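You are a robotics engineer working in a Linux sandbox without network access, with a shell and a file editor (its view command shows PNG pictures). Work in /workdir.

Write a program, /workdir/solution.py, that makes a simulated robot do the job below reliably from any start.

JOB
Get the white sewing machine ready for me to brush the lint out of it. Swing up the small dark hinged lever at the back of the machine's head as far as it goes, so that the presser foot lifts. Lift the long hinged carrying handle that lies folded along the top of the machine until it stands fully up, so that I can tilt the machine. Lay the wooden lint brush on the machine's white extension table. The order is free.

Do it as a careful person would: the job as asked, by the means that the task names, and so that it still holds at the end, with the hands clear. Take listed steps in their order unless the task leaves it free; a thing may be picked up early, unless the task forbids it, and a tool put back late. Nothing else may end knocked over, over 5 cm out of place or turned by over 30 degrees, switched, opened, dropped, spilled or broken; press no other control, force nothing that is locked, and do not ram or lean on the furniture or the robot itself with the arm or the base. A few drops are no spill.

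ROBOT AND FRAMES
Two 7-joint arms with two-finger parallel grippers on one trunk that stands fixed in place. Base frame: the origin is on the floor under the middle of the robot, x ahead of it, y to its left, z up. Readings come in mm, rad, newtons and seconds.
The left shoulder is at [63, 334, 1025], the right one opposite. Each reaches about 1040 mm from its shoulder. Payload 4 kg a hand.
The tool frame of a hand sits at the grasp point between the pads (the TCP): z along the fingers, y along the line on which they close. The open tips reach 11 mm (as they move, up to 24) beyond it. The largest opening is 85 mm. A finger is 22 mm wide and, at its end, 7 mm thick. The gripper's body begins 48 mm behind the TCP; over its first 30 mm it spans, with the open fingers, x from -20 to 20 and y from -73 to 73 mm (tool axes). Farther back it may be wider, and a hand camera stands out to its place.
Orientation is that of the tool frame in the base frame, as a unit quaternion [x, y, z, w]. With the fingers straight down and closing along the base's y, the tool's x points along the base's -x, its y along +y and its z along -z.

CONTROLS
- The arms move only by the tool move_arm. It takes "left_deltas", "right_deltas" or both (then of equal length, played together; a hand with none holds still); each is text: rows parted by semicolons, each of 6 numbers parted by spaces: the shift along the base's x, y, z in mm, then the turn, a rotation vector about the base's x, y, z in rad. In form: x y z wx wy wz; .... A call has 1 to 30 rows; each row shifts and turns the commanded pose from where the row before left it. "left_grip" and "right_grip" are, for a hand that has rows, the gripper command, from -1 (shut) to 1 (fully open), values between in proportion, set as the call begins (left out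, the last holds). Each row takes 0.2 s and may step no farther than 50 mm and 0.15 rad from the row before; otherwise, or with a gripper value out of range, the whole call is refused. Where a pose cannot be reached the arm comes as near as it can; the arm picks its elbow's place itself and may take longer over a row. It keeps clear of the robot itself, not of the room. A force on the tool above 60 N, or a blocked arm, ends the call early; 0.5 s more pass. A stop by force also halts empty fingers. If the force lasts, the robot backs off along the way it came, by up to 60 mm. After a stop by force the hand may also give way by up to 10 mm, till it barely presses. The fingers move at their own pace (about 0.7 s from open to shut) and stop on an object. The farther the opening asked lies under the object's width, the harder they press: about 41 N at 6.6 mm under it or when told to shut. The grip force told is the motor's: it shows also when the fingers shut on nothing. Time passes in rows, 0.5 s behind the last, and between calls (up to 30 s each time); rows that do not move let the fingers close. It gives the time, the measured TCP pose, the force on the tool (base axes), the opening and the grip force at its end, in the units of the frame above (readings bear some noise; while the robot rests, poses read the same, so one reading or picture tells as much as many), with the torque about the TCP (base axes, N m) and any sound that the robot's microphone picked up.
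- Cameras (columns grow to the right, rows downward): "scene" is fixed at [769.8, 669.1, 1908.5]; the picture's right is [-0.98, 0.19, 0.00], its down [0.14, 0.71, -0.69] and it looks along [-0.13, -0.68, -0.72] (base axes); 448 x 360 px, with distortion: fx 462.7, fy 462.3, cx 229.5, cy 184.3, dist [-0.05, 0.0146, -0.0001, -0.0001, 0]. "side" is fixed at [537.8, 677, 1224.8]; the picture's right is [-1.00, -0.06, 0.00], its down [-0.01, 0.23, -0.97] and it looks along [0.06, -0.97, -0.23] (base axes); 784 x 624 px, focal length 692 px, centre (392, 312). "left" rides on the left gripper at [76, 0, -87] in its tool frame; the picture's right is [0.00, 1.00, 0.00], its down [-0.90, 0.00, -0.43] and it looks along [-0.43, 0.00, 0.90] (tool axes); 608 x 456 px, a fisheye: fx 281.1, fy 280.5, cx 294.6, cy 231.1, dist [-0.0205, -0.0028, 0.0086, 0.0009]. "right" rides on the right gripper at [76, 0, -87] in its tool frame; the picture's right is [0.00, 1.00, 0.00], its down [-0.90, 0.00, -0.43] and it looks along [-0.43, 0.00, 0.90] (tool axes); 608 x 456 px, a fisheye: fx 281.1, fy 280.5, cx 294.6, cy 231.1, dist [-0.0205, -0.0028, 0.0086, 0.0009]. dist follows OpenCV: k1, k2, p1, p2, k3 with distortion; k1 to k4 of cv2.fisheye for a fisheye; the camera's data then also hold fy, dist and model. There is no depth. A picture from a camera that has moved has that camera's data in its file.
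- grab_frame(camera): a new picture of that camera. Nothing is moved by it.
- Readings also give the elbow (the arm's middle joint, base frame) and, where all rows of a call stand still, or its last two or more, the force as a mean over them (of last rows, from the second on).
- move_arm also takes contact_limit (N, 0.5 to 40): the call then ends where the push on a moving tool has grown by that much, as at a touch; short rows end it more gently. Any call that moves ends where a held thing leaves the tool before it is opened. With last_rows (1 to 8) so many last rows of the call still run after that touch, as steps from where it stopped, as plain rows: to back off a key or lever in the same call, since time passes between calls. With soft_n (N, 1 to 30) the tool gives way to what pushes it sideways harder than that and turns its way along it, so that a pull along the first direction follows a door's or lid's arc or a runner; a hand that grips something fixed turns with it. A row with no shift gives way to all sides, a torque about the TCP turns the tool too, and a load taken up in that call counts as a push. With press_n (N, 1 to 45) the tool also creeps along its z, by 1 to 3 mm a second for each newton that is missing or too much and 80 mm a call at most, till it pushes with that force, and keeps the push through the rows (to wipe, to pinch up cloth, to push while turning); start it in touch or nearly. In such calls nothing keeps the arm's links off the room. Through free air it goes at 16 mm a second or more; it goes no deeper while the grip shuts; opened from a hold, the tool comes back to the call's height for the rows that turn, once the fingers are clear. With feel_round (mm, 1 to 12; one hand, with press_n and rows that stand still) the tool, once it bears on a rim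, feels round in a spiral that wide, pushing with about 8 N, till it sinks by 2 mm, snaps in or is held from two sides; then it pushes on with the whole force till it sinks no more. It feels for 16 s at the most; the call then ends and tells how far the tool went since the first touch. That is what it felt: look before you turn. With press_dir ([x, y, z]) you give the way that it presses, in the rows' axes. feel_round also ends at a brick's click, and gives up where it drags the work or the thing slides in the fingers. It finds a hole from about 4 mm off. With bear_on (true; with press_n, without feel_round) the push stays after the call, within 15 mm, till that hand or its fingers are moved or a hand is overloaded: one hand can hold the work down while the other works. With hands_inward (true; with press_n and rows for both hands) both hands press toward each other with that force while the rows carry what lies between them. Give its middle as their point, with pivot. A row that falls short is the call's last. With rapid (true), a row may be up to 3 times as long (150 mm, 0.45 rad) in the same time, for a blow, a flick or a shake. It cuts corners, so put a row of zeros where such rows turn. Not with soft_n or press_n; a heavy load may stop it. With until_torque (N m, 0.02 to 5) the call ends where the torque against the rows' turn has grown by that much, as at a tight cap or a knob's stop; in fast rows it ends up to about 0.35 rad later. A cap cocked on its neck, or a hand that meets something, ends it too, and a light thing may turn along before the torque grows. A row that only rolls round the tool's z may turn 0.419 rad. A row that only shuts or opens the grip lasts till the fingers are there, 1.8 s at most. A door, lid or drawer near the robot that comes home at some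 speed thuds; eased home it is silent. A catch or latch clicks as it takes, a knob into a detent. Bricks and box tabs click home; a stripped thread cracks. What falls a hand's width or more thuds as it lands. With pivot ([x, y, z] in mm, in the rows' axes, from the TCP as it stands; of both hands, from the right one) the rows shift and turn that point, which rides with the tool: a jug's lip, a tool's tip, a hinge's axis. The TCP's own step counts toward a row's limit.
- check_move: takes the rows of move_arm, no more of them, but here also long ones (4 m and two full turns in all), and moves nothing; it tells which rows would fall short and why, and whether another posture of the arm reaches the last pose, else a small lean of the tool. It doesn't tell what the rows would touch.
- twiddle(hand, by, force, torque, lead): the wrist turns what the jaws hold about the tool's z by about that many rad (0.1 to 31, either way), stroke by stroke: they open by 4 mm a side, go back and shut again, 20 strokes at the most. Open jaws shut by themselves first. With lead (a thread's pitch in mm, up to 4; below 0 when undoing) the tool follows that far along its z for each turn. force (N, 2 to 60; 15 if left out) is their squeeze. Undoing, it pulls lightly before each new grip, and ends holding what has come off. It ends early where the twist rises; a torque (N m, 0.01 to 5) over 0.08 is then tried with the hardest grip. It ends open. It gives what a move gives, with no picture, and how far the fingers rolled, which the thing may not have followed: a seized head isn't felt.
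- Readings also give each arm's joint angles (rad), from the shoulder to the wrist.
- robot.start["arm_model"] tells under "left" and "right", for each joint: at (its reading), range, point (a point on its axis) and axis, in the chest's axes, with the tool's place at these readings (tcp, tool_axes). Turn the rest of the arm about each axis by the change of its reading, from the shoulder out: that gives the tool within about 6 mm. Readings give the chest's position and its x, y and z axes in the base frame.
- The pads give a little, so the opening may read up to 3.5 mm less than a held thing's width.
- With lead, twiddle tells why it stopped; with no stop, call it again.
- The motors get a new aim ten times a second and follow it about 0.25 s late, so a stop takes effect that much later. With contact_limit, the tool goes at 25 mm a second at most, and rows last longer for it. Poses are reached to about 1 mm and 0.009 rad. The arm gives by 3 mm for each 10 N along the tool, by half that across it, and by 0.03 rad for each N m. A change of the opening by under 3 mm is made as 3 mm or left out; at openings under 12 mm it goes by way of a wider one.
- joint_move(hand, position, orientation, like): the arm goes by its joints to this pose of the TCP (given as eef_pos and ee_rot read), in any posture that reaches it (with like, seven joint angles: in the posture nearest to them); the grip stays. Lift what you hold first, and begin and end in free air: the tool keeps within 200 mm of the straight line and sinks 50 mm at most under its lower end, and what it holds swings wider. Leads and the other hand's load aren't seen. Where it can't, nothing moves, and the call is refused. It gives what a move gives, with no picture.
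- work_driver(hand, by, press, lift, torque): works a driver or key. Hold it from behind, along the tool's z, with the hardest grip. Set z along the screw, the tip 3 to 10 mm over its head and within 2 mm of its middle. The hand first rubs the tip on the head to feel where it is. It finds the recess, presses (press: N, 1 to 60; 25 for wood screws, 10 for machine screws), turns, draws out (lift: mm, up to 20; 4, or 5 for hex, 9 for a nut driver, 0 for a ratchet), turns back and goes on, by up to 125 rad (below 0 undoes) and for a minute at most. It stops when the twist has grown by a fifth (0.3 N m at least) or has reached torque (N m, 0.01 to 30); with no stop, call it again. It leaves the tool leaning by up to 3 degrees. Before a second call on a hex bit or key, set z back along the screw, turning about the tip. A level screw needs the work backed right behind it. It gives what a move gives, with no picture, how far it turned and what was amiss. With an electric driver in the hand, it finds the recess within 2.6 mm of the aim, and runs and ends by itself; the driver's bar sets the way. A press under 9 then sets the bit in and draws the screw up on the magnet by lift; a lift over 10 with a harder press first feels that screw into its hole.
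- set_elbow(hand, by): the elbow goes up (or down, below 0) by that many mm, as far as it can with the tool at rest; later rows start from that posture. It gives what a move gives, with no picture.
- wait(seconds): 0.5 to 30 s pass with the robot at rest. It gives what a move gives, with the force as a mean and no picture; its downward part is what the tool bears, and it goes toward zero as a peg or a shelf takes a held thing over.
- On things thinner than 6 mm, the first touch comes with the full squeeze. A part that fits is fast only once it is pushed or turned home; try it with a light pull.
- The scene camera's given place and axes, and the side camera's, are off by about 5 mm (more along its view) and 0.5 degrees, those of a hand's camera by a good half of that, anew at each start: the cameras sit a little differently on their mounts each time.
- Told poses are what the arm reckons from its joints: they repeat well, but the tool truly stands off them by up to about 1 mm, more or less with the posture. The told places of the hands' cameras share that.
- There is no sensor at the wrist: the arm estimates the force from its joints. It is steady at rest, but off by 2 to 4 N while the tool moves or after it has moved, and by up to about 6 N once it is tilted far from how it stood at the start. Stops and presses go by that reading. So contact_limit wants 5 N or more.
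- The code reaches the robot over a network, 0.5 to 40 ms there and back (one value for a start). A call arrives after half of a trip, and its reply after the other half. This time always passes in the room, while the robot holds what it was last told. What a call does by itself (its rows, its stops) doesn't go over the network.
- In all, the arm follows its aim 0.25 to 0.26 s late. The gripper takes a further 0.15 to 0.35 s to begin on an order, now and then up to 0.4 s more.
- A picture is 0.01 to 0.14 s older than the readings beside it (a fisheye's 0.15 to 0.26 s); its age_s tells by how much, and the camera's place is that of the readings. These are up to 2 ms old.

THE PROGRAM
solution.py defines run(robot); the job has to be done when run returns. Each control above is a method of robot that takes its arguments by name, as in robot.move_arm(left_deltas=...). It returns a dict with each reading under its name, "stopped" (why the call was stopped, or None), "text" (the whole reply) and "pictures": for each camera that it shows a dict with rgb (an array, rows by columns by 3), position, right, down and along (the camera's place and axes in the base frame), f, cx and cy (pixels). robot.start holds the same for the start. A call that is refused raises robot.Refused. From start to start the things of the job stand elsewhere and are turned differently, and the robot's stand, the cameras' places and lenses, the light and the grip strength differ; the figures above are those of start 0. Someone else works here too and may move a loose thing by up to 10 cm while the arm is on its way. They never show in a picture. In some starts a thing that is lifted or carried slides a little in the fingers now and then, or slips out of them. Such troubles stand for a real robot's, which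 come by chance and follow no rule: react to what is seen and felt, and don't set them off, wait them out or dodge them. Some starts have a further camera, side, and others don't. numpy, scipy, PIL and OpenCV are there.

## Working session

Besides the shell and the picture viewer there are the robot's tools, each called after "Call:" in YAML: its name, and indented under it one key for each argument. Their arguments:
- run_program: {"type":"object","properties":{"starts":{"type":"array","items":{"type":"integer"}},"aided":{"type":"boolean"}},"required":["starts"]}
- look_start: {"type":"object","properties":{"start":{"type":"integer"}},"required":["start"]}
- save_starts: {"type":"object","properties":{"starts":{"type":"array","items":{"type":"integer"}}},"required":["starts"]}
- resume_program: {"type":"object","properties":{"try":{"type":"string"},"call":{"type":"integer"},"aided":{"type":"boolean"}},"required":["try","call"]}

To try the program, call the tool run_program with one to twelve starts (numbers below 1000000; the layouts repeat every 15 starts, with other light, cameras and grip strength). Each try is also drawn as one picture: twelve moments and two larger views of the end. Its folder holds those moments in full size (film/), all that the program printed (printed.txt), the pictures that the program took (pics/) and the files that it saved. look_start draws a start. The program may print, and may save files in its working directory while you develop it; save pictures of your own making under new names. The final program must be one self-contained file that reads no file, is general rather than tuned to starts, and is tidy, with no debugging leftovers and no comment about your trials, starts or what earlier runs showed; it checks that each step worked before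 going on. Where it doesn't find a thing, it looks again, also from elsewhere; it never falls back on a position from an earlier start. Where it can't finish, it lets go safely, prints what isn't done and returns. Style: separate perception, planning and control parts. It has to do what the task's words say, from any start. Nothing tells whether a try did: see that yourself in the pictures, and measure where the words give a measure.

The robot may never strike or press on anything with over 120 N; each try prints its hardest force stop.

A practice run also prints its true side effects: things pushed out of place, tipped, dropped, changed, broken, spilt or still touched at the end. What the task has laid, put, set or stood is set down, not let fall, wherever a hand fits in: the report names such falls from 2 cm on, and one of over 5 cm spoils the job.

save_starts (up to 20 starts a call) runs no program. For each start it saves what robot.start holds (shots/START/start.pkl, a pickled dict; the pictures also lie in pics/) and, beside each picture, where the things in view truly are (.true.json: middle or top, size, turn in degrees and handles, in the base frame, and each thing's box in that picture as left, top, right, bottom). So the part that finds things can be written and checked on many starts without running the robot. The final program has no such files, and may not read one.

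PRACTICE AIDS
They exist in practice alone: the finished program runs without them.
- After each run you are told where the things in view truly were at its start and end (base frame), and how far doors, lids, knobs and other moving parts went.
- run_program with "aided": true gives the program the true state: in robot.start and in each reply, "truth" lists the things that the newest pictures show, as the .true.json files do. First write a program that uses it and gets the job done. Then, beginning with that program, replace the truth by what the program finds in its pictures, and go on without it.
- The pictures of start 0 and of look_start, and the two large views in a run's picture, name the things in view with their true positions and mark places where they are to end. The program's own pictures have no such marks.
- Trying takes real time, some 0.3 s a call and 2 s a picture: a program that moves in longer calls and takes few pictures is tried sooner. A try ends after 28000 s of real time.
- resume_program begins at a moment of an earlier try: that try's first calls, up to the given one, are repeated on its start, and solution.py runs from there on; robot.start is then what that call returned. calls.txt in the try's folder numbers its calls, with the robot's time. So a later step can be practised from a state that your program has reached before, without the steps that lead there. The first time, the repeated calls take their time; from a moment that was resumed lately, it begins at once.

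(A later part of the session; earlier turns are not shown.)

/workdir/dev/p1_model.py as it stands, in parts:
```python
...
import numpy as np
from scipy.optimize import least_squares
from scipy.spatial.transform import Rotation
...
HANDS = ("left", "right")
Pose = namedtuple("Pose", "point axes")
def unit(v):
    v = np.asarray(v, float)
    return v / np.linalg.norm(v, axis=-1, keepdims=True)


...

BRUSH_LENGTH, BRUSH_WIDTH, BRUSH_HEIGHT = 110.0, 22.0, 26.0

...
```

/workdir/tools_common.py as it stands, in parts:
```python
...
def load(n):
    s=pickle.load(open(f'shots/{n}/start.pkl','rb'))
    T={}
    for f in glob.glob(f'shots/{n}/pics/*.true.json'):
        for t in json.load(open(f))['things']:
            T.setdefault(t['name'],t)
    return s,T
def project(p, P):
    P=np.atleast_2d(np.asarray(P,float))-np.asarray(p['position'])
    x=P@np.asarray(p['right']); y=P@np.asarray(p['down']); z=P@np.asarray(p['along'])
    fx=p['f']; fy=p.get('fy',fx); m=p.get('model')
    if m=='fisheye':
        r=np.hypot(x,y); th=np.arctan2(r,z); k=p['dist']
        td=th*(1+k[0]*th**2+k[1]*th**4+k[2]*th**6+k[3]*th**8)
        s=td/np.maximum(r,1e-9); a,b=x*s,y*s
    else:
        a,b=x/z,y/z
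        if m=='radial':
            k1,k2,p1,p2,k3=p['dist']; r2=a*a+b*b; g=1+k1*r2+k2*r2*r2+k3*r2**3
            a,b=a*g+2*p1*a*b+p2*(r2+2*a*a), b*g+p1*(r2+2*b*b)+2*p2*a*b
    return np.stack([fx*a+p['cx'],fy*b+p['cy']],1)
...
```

View /workdir/v/a.jpg

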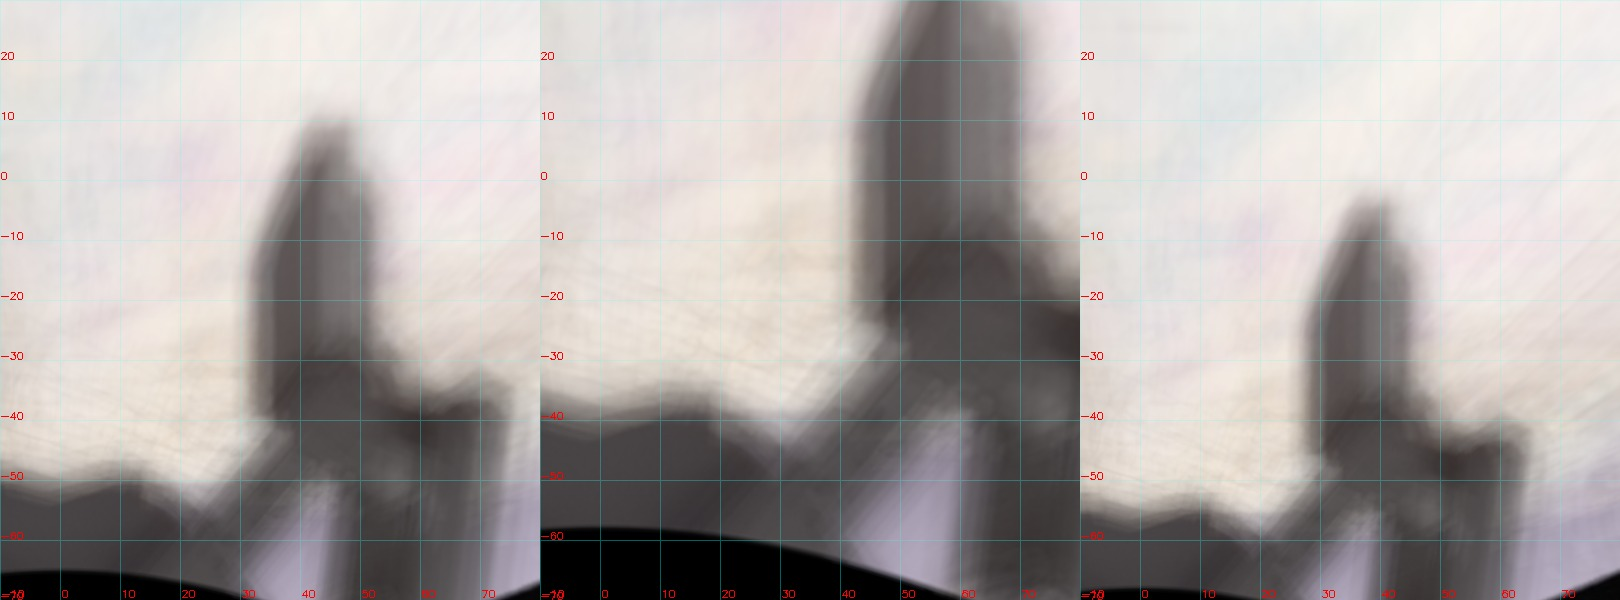

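```bash
cd /workdir; cat > dev/p2a_view.py <<'E'
# ======================================================================================
# Perception
# ======================================================================================

class View:
    """One picture with its camera."""

    def __init__(self, picture):
        self.rgb = np.asarray(picture["rgb"], np.float32)
        self.position = np.array(picture["position"], float)
        self.axes = np.array([picture["right"], picture["down"], picture["along"]], float)
        self.focal = np.array([picture["f"], picture.get("fy", picture["f"])])
        self.centre = np.array([picture["cx"], picture["cy"]])
        self.fisheye = picture.get("model") == "fisheye"
        self.lens = np.array(picture.get("dist", np.zeros(5)), float)
        self._shades = {}

    def pixels(self, points):
        """Where base-frame points lie in the picture; far outside it if they cannot be seen."""
        x, y, z = np.moveaxis((points - self.position) @ self.axes.T, -1, 0)
        radius = np.maximum(np.hypot(x, y), 1e-9)
        angle = np.arctan2(radius, z)
        if self.fisheye:
            scale = angle * np.polyval([*self.lens[::-1], 1], angle ** 2) / radius
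            u, v = x * scale, y * scale
        else:
            k1, k2, p1, p2, k3 = self.lens
            x, y = x / np.maximum(z, 1), y / np.maximum(z, 1)
            r2 = x * x + y * y
            scale = np.polyval([k3, k2, k1, 1], r2)
            u = x * scale + 2 * p1 * x * y + p2 * (r2 + 2 * x * x)
            v = y * scale + 2 * p2 * x * y + p1 * (r2 + 2 * y * y)
        pixels = np.stack([u, v], -1) * self.focal + self.centre
        return np.where(angle[..., None] < 1.05, pixels, -1e4)

    def frames(self, pixels):
        return ((pixels > 3) & (pixels < np.array(self.rgb.shape[1::-1]) - 4)).all(-1)

    def shade(self, pixels, blur):
        """Log brightness at the pixels, so that contrast does not depend on the exposure."""
        if blur not in self._shades:
            self._shades[blur] = np.log(cv2.GaussianBlur(self.rgb.mean(2), (0, 0), blur) + 40)
        return map_coordinates(self._shades[blur], [pixels[..., 1], pixels[..., 0]],
                               order=1, mode="nearest")

    def pixel_size(self, points):
        return np.linalg.norm(points - self.position, axis=-1) / self.focal[0]

    def from_above(self, height, cell):
        """The picture laid onto a level plane over the robot's reach, and that plane's points."""
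        x, y = np.meshgrid(np.arange(100, 1300, cell), np.arange(-1000, 1000, cell))
        points = np.dstack([x, y, np.full(x.shape, height)])
        pixels = self.pixels(points).astype(np.float32)
        return cv2.remap(self.rgb, pixels, None, cv2.INTER_LINEAR), points


# Points on borders from dark to light: the way to the light side, and the dark side's half width.
Edges = namedtuple("Edges", "points outward depth")


def joined(parts):
    return Edges(*(np.concatenate(field) for field in zip(*parts)))


def mark_edges(mark, eye):
    """The borders of a dark mark as they are seen from eye."""
    a, b = np.array(mark.a, float), np.array(mark.b, float)
    axis, length = unit(b - a), np.linalg.norm(b - a)
    count = int(np.clip(length / 7, 1, 12))
    middles = a + np.outer((np.arange(count) + 0.5) / count, b - a)
    side = unit(np.cross(axis, a - eye))
    toward_eye = mark.radius * np.cross(axis, side) * (mark.facing is None)
    ends = [(b + toward_eye, axis), (a + toward_eye, -axis)][:mark.ends]
    points = np.vstack([middles + mark.radius * side, middles - mark.radius * side]
                       + [point for point, _ in ends])
    outward = np.vstack([side] * count + [-side] * count + [way for _, way in ends])
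    return Edges(points, outward, np.full(len(points), mark.radius))


def contrast(view, edges, blur):
    """How well the picture shows edges, from -1 to 1; they may come in a batch of guesses."""
    reach = 2 * blur * view.pixel_size(edges.points)[..., None]
    light = view.pixels(edges.points + edges.outward * reach)
    dark = view.pixels(edges.points - edges.outward * np.minimum(reach, edges.depth[:, None]))
    step = np.clip((view.shade(light, blur) - view.shade(dark, blur)) / 0.3, -1, 1)
    return (step * (view.frames(light) & view.frames(dark))).mean(-1)


def snap(view, edges, reach):
    """The nearest clear step to lighter for each edge: its pixel, its normal and a weight."""
    pixels = view.pixels(edges.points)
    normals = unit(view.pixels(edges.points + 0.2 * edges.outward) - pixels + 1e-9)
    offsets = np.arange(-reach, reach + 0.01, 0.125)
    lines = pixels[:, None] + offsets[:, None] * normals[:, None]
    lighter, darker = (np.exp(view.shade(lines + way * normals[:, None], 0.6)) for way in (0.5, -0.5))
    rise = (lighter - darker) / lighter.max(1, keepdims=True)
    best = (rise * np.exp(-0.5 * (offsets / reach) ** 2)).argmax(1)
    rows = np.arange(len(best))
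    found = view.frames(pixels) & (np.abs(offsets[best]) < reach) & (rise[rows, best] > 0.035)
    return lines[rows, best], normals, found


def fit_edges(view, edges_at, spread, reaches):
    """Parameters, near zero within spread, for which edges_at(parameters) lie on the picture's."""
    values = np.zeros(len(spread))
    for reach in reaches:
        targets, normals, found = snap(view, edges_at(values), reach)

        def misfit(trial):
            across = ((view.pixels(edges_at(trial).points) - targets) * normals).sum(1)[found]
            return np.append(across / np.hypot(1, 3 * across / reach), trial / spread)

        values = least_squares(misfit, values, x_scale=spread, max_nfev=12).x
    return values


def agreement(view, edges):
    """The share of the edges in the picture's frame that show just where they should."""
    framed = view.frames(view.pixels(edges.points))
    return snap(view, edges, 2.0)[2].sum() / max(framed.sum(), 10)


def finger_edges(tool, eye):
    parts = []
    for (a, b, lighter), mirror in product(FINGER_OUTLINE, ([1, 1, 1], [1, -1, 1])):
        a, b, lighter = np.array([a, b, lighter], float) * mirror @ tool.axes.T
        side = unit(np.cross(b - a, tool.point + a - eye))
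        parts.append(Edges(tool.point + np.linspace(a, b, 4),
                           np.tile(side * np.sign(side @ lighter), (4, 1)), np.full(4, 3.0)))
    return joined(parts)


def camera_offset(view, tool):
    """How far a hand's camera sits off its given place (tool axes), told by the open fingers."""
    edges = finger_edges(tool, view.position)

    def edges_at(offset):
        return edges._replace(points=edges.points - (offset @ tool.axes.T)[..., None, :])

    guesses = np.array(list(product(np.arange(-6, 6.1, 1.0), repeat=3)))
    offset = guesses[contrast(view, edges_at(guesses), 1.5).argmax()]
    offset = offset + fit_edges(view, lambda more: edges_at(offset + more), np.full(3, 3.0), (4, 2.5))
    return offset if agreement(view, edges_at(offset)) > 0.5 else None


E
python3 - <<'E'
s=open('/workdir/dev/p1_model.py').read()
s=s.replace("from scipy.optimize","from scipy.ndimage import map_coordinates\nfrom scipy.optimize")
s=s.replace('''BRUSH_LENGTH, BRUSH_WIDTH''','''# Dark strips and spots on the machine. ends: how many of b and a are clear-cut ends;
# facing: the normal of the face that a flat mark lies on, None for a rod.
Mark = namedtuple("Mark", "a b radius ends facing")

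# Straight bits of an open finger's outline in its hand's picture (tool frame): from, to, outward.
FINGER_OUTLINE = (
    ([-11, 42.6, -20], [-11, 42.6, 6], -Y),
    ([-8, 42.6, 11], [8, 42.6, 11], -Y),
    ([11, 44, 11], [11, 48, 11], Z),
    ([11, 26, -51], [11, 33, -43.5], Z),
    ([11, 73.5, -42], [11, 72, -52], Y),
    ([11, 4, -50], [11, 11, -48.5], Z),
)

BRUSH_LENGTH, BRUSH_WIDTH''')
open('/workdir/dev/p1_model.py','w').write(s)
E
cat > dev/t5.py <<'E'
import sys,time; sys.path[:0]=['.']
from tools_common import load, pickle, ortho, glob
exec(open('dev/p1_model.py').read()+open('dev/p2a_view.py').read())
np.set_printoptions(precision=2,suppress=True,linewidth=200)
tool=lambda r,h: Pose(np.array(r[h+'_eef_pos']),Rotation.from_quat(r[h+'_ee_rot']).as_matrix())
res=[];offs=[];ag=[]
for n in range(20):
    s,T=load(n)
    for h in HANDS:
        v=View(s['pictures'][h]); t=tool(s,h); o=camera_offset(v,t)
        if o is None: print(n,h,None); continue
        v.position+=t.axes@o; e=finger_edges(t,v.position); tg,nm,f=snap(v,e,5); ag.append(agreement(v,e))
        r=((tg-v.pixels(e.points))*nm).sum(1)*v.pixel_size(e.points); r[~f]=np.nan; res.append(r); offs.append(o)
print(np.mean(offs,0),np.std(offs,0),np.min(ag),np.mean(ag)); print(np.nanmedian(res,0).reshape(-1,8)); print(np.nanstd(res,0).reshape(-1,8).mean(1))
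for d in ['005_start1','005_start7']:
  for s in pickle.load(open(f'runs/{d}/shots.pkl','rb'))[:6]:
    h=s['cam']; t=tool(s['read'],h); v=View(s); print(h,camera_offset(v,t),(v.position-t.point)@t.axes)
E
python3 dev/t5.py
```

```text
0 right None
1 right None
2 right None
7 right None
8 right None
13 right None
18 right None
[-0.82 -0.23 -0.12] [1.97 2.29 3.05] 0.5208333333333334 0.7064393939393939
[[ 0.36  0.33  0.34  0.24  0.31  0.3   0.23  0.18]
 [ 0.29  0.34  0.36  0.12  0.12  0.23  0.12 -0.16]
 [-1.77 -1.74 -1.81 -1.81 -1.76 -1.55 -1.74 -1.67]
 [-0.39 -0.35 -0.15 -0.04 -0.49 -0.3  -0.15 -0.02]
 [ 0.05  0.09  0.11  0.19  0.1   0.09  0.24  0.16]
 [ 0.1   0.27  0.1  -0.31  0.1   0.26  0.1  -0.16]]
[0.42 0.36 0.96 0.35 0.47 0.27]
right [-0.46  3.66 -2.86] [ 76.18  -0.68 -86.24]
right [ 0.59  3.79 -2.63] [ 76.35  -0.41 -85.56]
right [-0.4   3.46 -3.36] [ 76.13  -0.34 -85.73]
right [-1.65  4.06 -2.6 ] [ 76.95  -0.51 -85.9 ]
right [-1.31  3.2  -3.17] [ 76.56   0.18 -85.5 ]
right [-0.79  2.82 -3.41] [ 76.5    0.18 -85.58]
right [ 2.64  1.72 -1.  ] [ 75.69  -0.4  -85.76]
right [ 4.22  0.83 -0.02] [ 76.21   0.17 -85.76]
right [ 4.02  1.5  -0.21] [ 76.41  -0.62 -85.58]
right [ 1.4   1.42 -0.82] [ 76.82  -0.17 -85.89]
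right [ 1.99  0.57 -0.82] [ 76.36   0.66 -85.98]
right [ 1.9   0.34 -0.26] [ 76.36   0.82 -85.98]
```

```bash
cd /workdir && ls -la . dev runs && cat tools_common.py && cat dev/p1_model.py
```

```text
.:
total 76
drwxr-xr-x  8 agent agent  4096 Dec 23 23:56 .
drwxr-xr-x 22 root  root   4096 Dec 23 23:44 ..
drwxr-xr-x  2 agent agent  4096 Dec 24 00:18 dev
drwxr-xr-x  2 agent agent  4096 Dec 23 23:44 pics
drwxr-xr-x  7 agent agent  4096 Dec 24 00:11 runs
drwxr-xr-x 22 agent agent  4096 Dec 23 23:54 shots
-rw-r--r--  1 agent agent 38694 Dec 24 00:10 solution.py
drwxr-xr-x  3 agent agent  4096 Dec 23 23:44 start0
-rw-r--r--  1 agent agent  2939 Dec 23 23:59 tools_common.py
drwxr-xr-x  2 agent agent  4096 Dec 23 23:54 v

dev:
total 104
drwxr-xr-x 2 agent agent  4096 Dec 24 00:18 .
drwxr-xr-x 8 agent agent  4096 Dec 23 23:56 ..
-rw-r--r-- 1 agent agent  4091 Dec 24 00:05 base.py
-rw-r--r-- 1 agent agent  1101 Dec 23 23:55 e1.py
-rw-r--r-- 1 agent agent  1827 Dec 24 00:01 e2.py
-rw-r--r-- 1 agent agent  1075 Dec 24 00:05 e3.py
-rw-r--r-- 1 agent agent  4771 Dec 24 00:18 p1_model.py
-rw-r--r-- 1 agent agent   558 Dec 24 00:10 p2_stub.py
-rw-r--r-- 1 agent agent  6954 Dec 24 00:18 p2a_view.py
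-rw-r--r-- 1 agent agent  5884 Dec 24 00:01 p3_plan.py
-rw-r--r-- 1 agent agent 14911 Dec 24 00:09 p4_plan.py
-rw-r--r-- 1 agent agent 11102 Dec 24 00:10 p5_control.py
-rw-r--r-- 1 agent agent  2089 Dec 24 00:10 p9_debug.py
-rw-r--r-- 1 agent agent  1400 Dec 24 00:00 t1.py
-rw-r--r-- 1 agent agent  1002 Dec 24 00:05 t2.py
-rw-r--r-- 1 agent agent  1837 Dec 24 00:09 t3.py
-rw-r--r-- 1 agent agent   750 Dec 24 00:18 t4.py
-rw-r--r-- 1 agent agent  1080 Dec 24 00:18 t5.py

runs:
total 28
drwxr-xr-x 7 agent agent 4096 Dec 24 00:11 .
drwxr-xr-x 8 agent agent 4096 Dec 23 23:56 ..
drwxr-xr-x 4 agent agent 4096 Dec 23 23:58 002_start0
drwxr-xr-x 4 agent agent 4096 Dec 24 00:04 003_start0
drwxr-xr-x 4 agent agent 4096 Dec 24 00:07 004_start0
drwxr-xr-x 4 agent agent 4096 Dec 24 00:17 005_start1
drwxr-xr-x 4 agent agent 4096 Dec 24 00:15 005_start7
import pickle, json, glob, numpy as np
def load(n):
    s=pickle.load(open(f'shots/{n}/start.pkl','rb'))
    T={}
    for f in glob.glob(f'shots/{n}/pics/*.true.json'):
        for t in json.load(open(f))['things']:
            T.setdefault(t['name'],t)
    return s,T
def project(p, P):
    P=np.atleast_2d(np.asarray(P,float))-np.asarray(p['position'])
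    x=P@np.asarray(p['right']); y=P@np.asarray(p['down']); z=P@np.asarray(p['along'])
    fx=p['f']; fy=p.get('fy',fx); m=p.get('model')
    if m=='fisheye':
        r=np.hypot(x,y); th=np.arctan2(r,z); k=p['dist']
        td=th*(1+k[0]*th**2+k[1]*th**4+k[2]*th**6+k[3]*th**8)
        s=td/np.maximum(r,1e-9); a,b=x*s,y*s
    else:
        a,b=x/z,y/z
        if m=='radial':
            k1,k2,p1,p2,k3=p['dist']; r2=a*a+b*b; g=1+k1*r2+k2*r2*r2+k3*r2**3
            a,b=a*g+2*p1*a*b+p2*(r2+2*a*a), b*g+p1*(r2+2*b*b)+2*p2*a*b
    return np.stack([fx*a+p['cx'],fy*b+p['cy']],1)
import cv2
def montage(ims,fn,nm=3,sc=1):
    ims=[cv2.resize(np.ascontiguousarray(i),None,fx=sc,fy=sc,interpolation=cv2.INTER_AREA if sc<1 else cv2.INTER_CUBIC) for i in ims]
    for k,i in enumerate(ims): cv2.putText(i,str(k),(5,20),0,0.7,(255,255,0),2)
    while len(ims)%nm: ims.append(ims[0]*0)
    cv2.imwrite(fn,np.vstack([np.hstack(ims[i:i+nm]) for i in range(0,len(ims),nm)])[:,:,::-1],[1,92])
def ray(p,uv):
    uv=np.atleast_2d(np.asarray(uv,float)); a=(uv[:,0]-p['cx'])/p['f']; b=(uv[:,1]-p['cy'])/p.get('fy',p['f']); m=p.get('model')
    if m=='fisheye':
        td=np.hypot(a,b); th=td.copy(); k=p['dist']
        for _ in range(20): th=td/(1+k[0]*th**2+k[1]*th**4+k[2]*th**6+k[3]*th**8)
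        s=np.sin(th)/np.maximum(td,1e-9); v=np.stack([a*s,b*s,np.cos(th)],1)
    else:
        x,y=a,b
        if m=='radial':
            k1,k2,p1,p2,k3=p['dist']
            for _ in range(10):
                r2=x*x+y*y; g=1+k1*r2+k2*r2*r2+k3*r2**3; x,y=a/g,b/g
        v=np.stack([x,y,np.ones_like(x)],1); v/=np.linalg.norm(v,axis=1)[:,None]
    return v@np.array([p['right'],p['down'],p['along']])
np.set_printoptions(precision=1, suppress=True, linewidth=160)
def ortho(p,O,axes,fixed,ra,rb,sc,grid=20,flip=False):
    a=np.arange(ra[0],ra[1],1/sc); b=np.arange(rb[1],rb[0],-1/sc)
    A,B=np.meshgrid(a,b); P=np.zeros(A.shape+(3,)); P[...,axes[0]]=A; P[...,axes[1]]=B; P[...,3-sum(axes)]=fixed
    uv=project(p,P.reshape(-1,3)+O).reshape(A.shape+(2,)).astype(np.float32)
    im=cv2.remap(p['rgb'],uv,None,cv2.INTER_CUBIC); ov=im.copy()
    for g in range(-1000,1000,grid):
        x=int(round((g-ra[0])*sc)); y=int(round((rb[1]-g)*sc))
        cv2.line(ov,(x,0),(x,9999),(0,255,255),1); cv2.line(ov,(0,y),(9999,y),(0,255,255),1)
    im=cv2.addWeighted(im,.8,ov,.2,0)
    for g in range(-1000,1000,grid):
        x=int(round((g-ra[0])*sc)); y=int(round((rb[1]-g)*sc))
        cv2.putText(im,str(g),(x+1,im.shape[0]-3),0,.35,(255,0,0),1); cv2.putText(im,str(g),(0,y-1),0,.35,(255,0,0),1)
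    return im
"""Get a sewing machine ready for cleaning: presser foot lever up, carrying handle up,
lint brush laid on the extension table.

Parts: shapes (what the things are like), perception (where they are), planning (how an arm
gets there without touching anything else) and control (doing and checking each step).
Lengths are in mm, angles in rad unless a name or a call says degrees.
"""
from collections import namedtuple
from itertools import islice, product

import cv2
import numpy as np
from scipy.ndimage import map_coordinates
from scipy.optimize import least_squares
from scipy.spatial.transform import Rotation

# ======================================================================================
# Geometry
# ======================================================================================

X, Y, Z = np.eye(3)
HANDS = ("left", "right")
Pose = namedtuple("Pose", "point axes")


def unit(v):
    v = np.asarray(v, float)
    return v / np.linalg.norm(v, axis=-1, keepdims=True)


def turn(rotvec):
    return Rotation.from_rotvec(rotvec).as_matrix()


def turn_between(a, b):
    """Rotation vector that takes the axes a to the axes b."""
    return Rotation.from_matrix(b @ np.swapaxes(a, -1, -2)).as_rotvec()


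def tool_axes(heading, dip, roll=0.0):
    """Fingers along a heading, dipped below level; the camera is on top at no roll (degrees)."""
    level = np.column_stack([Z, -Y, X])
    return Rotation.from_euler("ZYX", [heading, dip, roll], degrees=True).as_matrix() @ level


def shifted(pose, by):
    return Pose(pose.point + by, pose.axes)


def backed(pose, distance):
    """The pose drawn back along the fingers."""
    return shifted(pose, -distance * pose.axes[:, 2])


def between(a, b, count):
    """So many poses on the straight way from a (left out) to b."""
    spin = turn_between(a.axes, b.axes)
    return [Pose(a.point + t * (b.point - a.point), turn(t * spin) @ a.axes)
            for t in np.arange(1, count + 1) / count]


# ======================================================================================
# Shapes
# ======================================================================================
# The machine's own frame: the origin is on the desk under the head's back, x runs from the
# head toward the handwheel, y points out of the back, z is up. Both hinges run along x.

LEVER_HINGE = np.array([-6.0, 6.0, 195.0])
LEVER_TRAVEL = np.radians(60)
LEVER_ROD = np.array([[-6.3, 15, 178.5], [-6, 17.5, 168], [-5.8, 19.5, 158], [-5.5, 24, 149.5],
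                      [-5.2, 30, 142], [-5, 34, 134], [-5, 35.5, 126]])
LEVER_UNDERSIDE = np.array([-5.0, 29.5, 136.5])

HANDLE_HINGE = np.array([194.0, 0.0, 272.0])
HANDLE_TRAVEL = np.radians(88)
BAR_MIDDLE = np.array([194.0, 52.0, 272.0])
BAR_HALF = np.array([109.0, 11.0, 9.0])

TABLE_TOP = 80.0
TABLE_FREE_MIDDLE = np.array([-165.0, -40.0, TABLE_TOP])
TABLE_FREE_HALF = np.array([85.0, 130.0])

MACHINE_BOXES = np.array([
    [[-84, -108, 150], [30, 8, 296]],     # head
    [[-15, 0, 253], [19, 15, 293]],       # take-up cover
    [[30, -108, 192], [335, 8, 305]],     # arm
    [[62, 0, 238], [340, 32, 259]],       # ledge under the handle
    [[208, -130, 0], [390, 46, 256]],     # pillar and handwheel
    [[165, -5, 259], [290, 40, 313]],     # thread spool
    [[-254, -178, 0], [218, 96, 80]],     # extension table and bed
], float)

# Dark strips and spots on the machine. ends: how many of b and a are clear-cut ends;
# facing: the normal of the face that a flat mark lies on, None for a rod.
Mark = namedtuple("Mark", "a b radius ends facing")

# Straight bits of an open finger's outline in its hand's picture (tool frame): from, to, outward.
FINGER_OUTLINE = (
    ([-11, 42.6, -20], [-11, 42.6, 6], -Y),
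    ([-8, 42.6, 11], [8, 42.6, 11], -Y),
    ([11, 44, 11], [11, 48, 11], Z),
    ([11, 26, -51], [11, 33, -43.5], Z),
    ([11, 73.5, -42], [11, 72, -52], Y),
    ([11, 4, -50], [11, 11, -48.5], Z),
)

BRUSH_LENGTH, BRUSH_WIDTH, BRUSH_HEIGHT = 110.0, 22.0, 26.0


def swung(points, hinge, angle):
    """Points of a hinged part at this angle, in the machine's frame."""
    return (np.asarray(points) - hinge) @ turn(X * angle).T + hinge


class Machine:
    """Where the sewing machine stands, and how far its two hinged parts are raised."""

    def __init__(self, origin, yaw, lever=0.0, handle=0.0):
        self.origin, self.yaw = np.asarray(origin, float), float(yaw)
        self.axes = turn(Z * yaw)
        self.lever, self.handle = lever, handle

    def to_base(self, points):
        return np.asarray(points) @ self.axes.T + self.origin

    def to_own(self, points):
        return (np.asarray(points) - self.origin) @ self.axes

    def pose(self, own):
        return Pose(self.to_base(own.point), self.axes @ own.axes)
```

```bash
cd /workdir && cat dev/p2a_view.py dev/p2_stub.py
```

```text
# ======================================================================================
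# Perception
# ======================================================================================

class View:
    """One picture with its camera."""

    def __init__(self, picture):
        self.rgb = np.asarray(picture["rgb"], np.float32)
        self.position = np.array(picture["position"], float)
        self.axes = np.array([picture["right"], picture["down"], picture["along"]], float)
        self.focal = np.array([picture["f"], picture.get("fy", picture["f"])])
        self.centre = np.array([picture["cx"], picture["cy"]])
        self.fisheye = picture.get("model") == "fisheye"
        self.lens = np.array(picture.get("dist", np.zeros(5)), float)
        self._shades = {}

    def pixels(self, points):
        """Where base-frame points lie in the picture; far outside it if they cannot be seen."""
        x, y, z = np.moveaxis((points - self.position) @ self.axes.T, -1, 0)
        radius = np.maximum(np.hypot(x, y), 1e-9)
        angle = np.arctan2(radius, z)
        if self.fisheye:
            scale = angle * np.polyval([*self.lens[::-1], 1], angle ** 2) / radius
            u, v = x * scale, y * scale
        else:
            k1, k2, p1, p2, k3 = self.lens
            x, y = x / np.maximum(z, 1), y / np.maximum(z, 1)
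            r2 = x * x + y * y
            scale = np.polyval([k3, k2, k1, 1], r2)
            u = x * scale + 2 * p1 * x * y + p2 * (r2 + 2 * x * x)
            v = y * scale + 2 * p2 * x * y + p1 * (r2 + 2 * y * y)
        pixels = np.stack([u, v], -1) * self.focal + self.centre
        return np.where(angle[..., None] < 1.05, pixels, -1e4)

    def frames(self, pixels):
        return ((pixels > 3) & (pixels < np.array(self.rgb.shape[1::-1]) - 4)).all(-1)

    def shade(self, pixels, blur):
        """Log brightness at the pixels, so that contrast does not depend on the exposure."""
        if blur not in self._shades:
            self._shades[blur] = np.log(cv2.GaussianBlur(self.rgb.mean(2), (0, 0), blur) + 40)
        return map_coordinates(self._shades[blur], [pixels[..., 1], pixels[..., 0]],
                               order=1, mode="nearest")

    def pixel_size(self, points):
        return np.linalg.norm(points - self.position, axis=-1) / self.focal[0]

    def from_above(self, height, cell):
        """The picture laid onto a level plane over the robot's reach, and that plane's points."""
        x, y = np.meshgrid(np.arange(100, 1300, cell), np.arange(-1000, 1000, cell))
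        points = np.dstack([x, y, np.full(x.shape, height)])
        pixels = self.pixels(points).astype(np.float32)
        return cv2.remap(self.rgb, pixels, None, cv2.INTER_LINEAR), points


# Points on borders from dark to light: the way to the light side, and the dark side's half width.
Edges = namedtuple("Edges", "points outward depth")


def joined(parts):
    return Edges(*(np.concatenate(field) for field in zip(*parts)))


def mark_edges(mark, eye):
    """The borders of a dark mark as they are seen from eye."""
    a, b = np.array(mark.a, float), np.array(mark.b, float)
    axis, length = unit(b - a), np.linalg.norm(b - a)
    count = int(np.clip(length / 7, 1, 12))
    middles = a + np.outer((np.arange(count) + 0.5) / count, b - a)
    side = unit(np.cross(axis, a - eye))
    toward_eye = mark.radius * np.cross(axis, side) * (mark.facing is None)
    ends = [(b + toward_eye, axis), (a + toward_eye, -axis)][:mark.ends]
    points = np.vstack([middles + mark.radius * side, middles - mark.radius * side]
                       + [point for point, _ in ends])
    outward = np.vstack([side] * count + [-side] * count + [way for _, way in ends])
    return Edges(points, outward, np.full(len(points), mark.radius))


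def contrast(view, edges, blur):
    """How well the picture shows edges, from -1 to 1; they may come in a batch of guesses."""
    reach = 2 * blur * view.pixel_size(edges.points)[..., None]
    light = view.pixels(edges.points + edges.outward * reach)
    dark = view.pixels(edges.points - edges.outward * np.minimum(reach, edges.depth[:, None]))
    step = np.clip((view.shade(light, blur) - view.shade(dark, blur)) / 0.3, -1, 1)
    return (step * (view.frames(light) & view.frames(dark))).mean(-1)


def snap(view, edges, reach):
    """The nearest clear step to lighter for each edge: its pixel, its normal and a weight."""
    pixels = view.pixels(edges.points)
    normals = unit(view.pixels(edges.points + 0.2 * edges.outward) - pixels + 1e-9)
    offsets = np.arange(-reach, reach + 0.01, 0.125)
    lines = pixels[:, None] + offsets[:, None] * normals[:, None]
    lighter, darker = (np.exp(view.shade(lines + way * normals[:, None], 0.6)) for way in (0.5, -0.5))
    rise = (lighter - darker) / lighter.max(1, keepdims=True)
    best = (rise * np.exp(-0.5 * (offsets / reach) ** 2)).argmax(1)
    rows = np.arange(len(best))
    found = view.frames(pixels) & (np.abs(offsets[best]) < reach) & (rise[rows, best] > 0.035)
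    return lines[rows, best], normals, found


def fit_edges(view, edges_at, spread, reaches):
    """Parameters, near zero within spread, for which edges_at(parameters) lie on the picture's."""
    values = np.zeros(len(spread))
    for reach in reaches:
        targets, normals, found = snap(view, edges_at(values), reach)

        def misfit(trial):
            across = ((view.pixels(edges_at(trial).points) - targets) * normals).sum(1)[found]
            return np.append(across / np.hypot(1, 3 * across / reach), trial / spread)

        values = least_squares(misfit, values, x_scale=spread, max_nfev=12).x
    return values


def agreement(view, edges):
    """The share of the edges in the picture's frame that show just where they should."""
    framed = view.frames(view.pixels(edges.points))
    return snap(view, edges, 2.0)[2].sum() / max(framed.sum(), 10)


def finger_edges(tool, eye):
    parts = []
    for (a, b, lighter), mirror in product(FINGER_OUTLINE, ([1, 1, 1], [1, -1, 1])):
        a, b, lighter = np.array([a, b, lighter], float) * mirror @ tool.axes.T
        side = unit(np.cross(b - a, tool.point + a - eye))
        parts.append(Edges(tool.point + np.linspace(a, b, 4),
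                           np.tile(side * np.sign(side @ lighter), (4, 1)), np.full(4, 3.0)))
    return joined(parts)


def camera_offset(view, tool):
    """How far a hand's camera sits off its given place (tool axes), told by the open fingers."""
    edges = finger_edges(tool, view.position)

    def edges_at(offset):
        return edges._replace(points=edges.points - (offset @ tool.axes.T)[..., None, :])

    guesses = np.array(list(product(np.arange(-6, 6.1, 1.0), repeat=3)))
    offset = guesses[contrast(view, edges_at(guesses), 1.5).argmax()]
    offset = offset + fit_edges(view, lambda more: edges_at(offset + more), np.full(3, 3.0), (4, 2.5))
    return offset if agreement(view, edges_at(offset)) > 0.5 else None


Brush=namedtuple("Brush","foot yaw")
ANGLE_TOLERANCE=np.radians(4)
class View:
    def __init__(s,p): s.p=p
def find_machine(views): 
    h=TRUTH['carrying handle']
    return Machine(np.array(h['pivot'])-[190,0,272],0,np.radians(TRUTH['presser foot lever']['now']),np.radians(h['now']))
def read_machine(m,v): return find_machine(0)
def find_brush(m,v):
    b=TRUTH['lint brush']; return Brush(np.array(b['centre'])-13*Z,np.radians(b['yaw']))
def same_place(a,b): return np.linalg.norm(a.foot-b.foot)<6
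def lies_on_table(m,b): return m.to_own(b.foot)[2]>70
```

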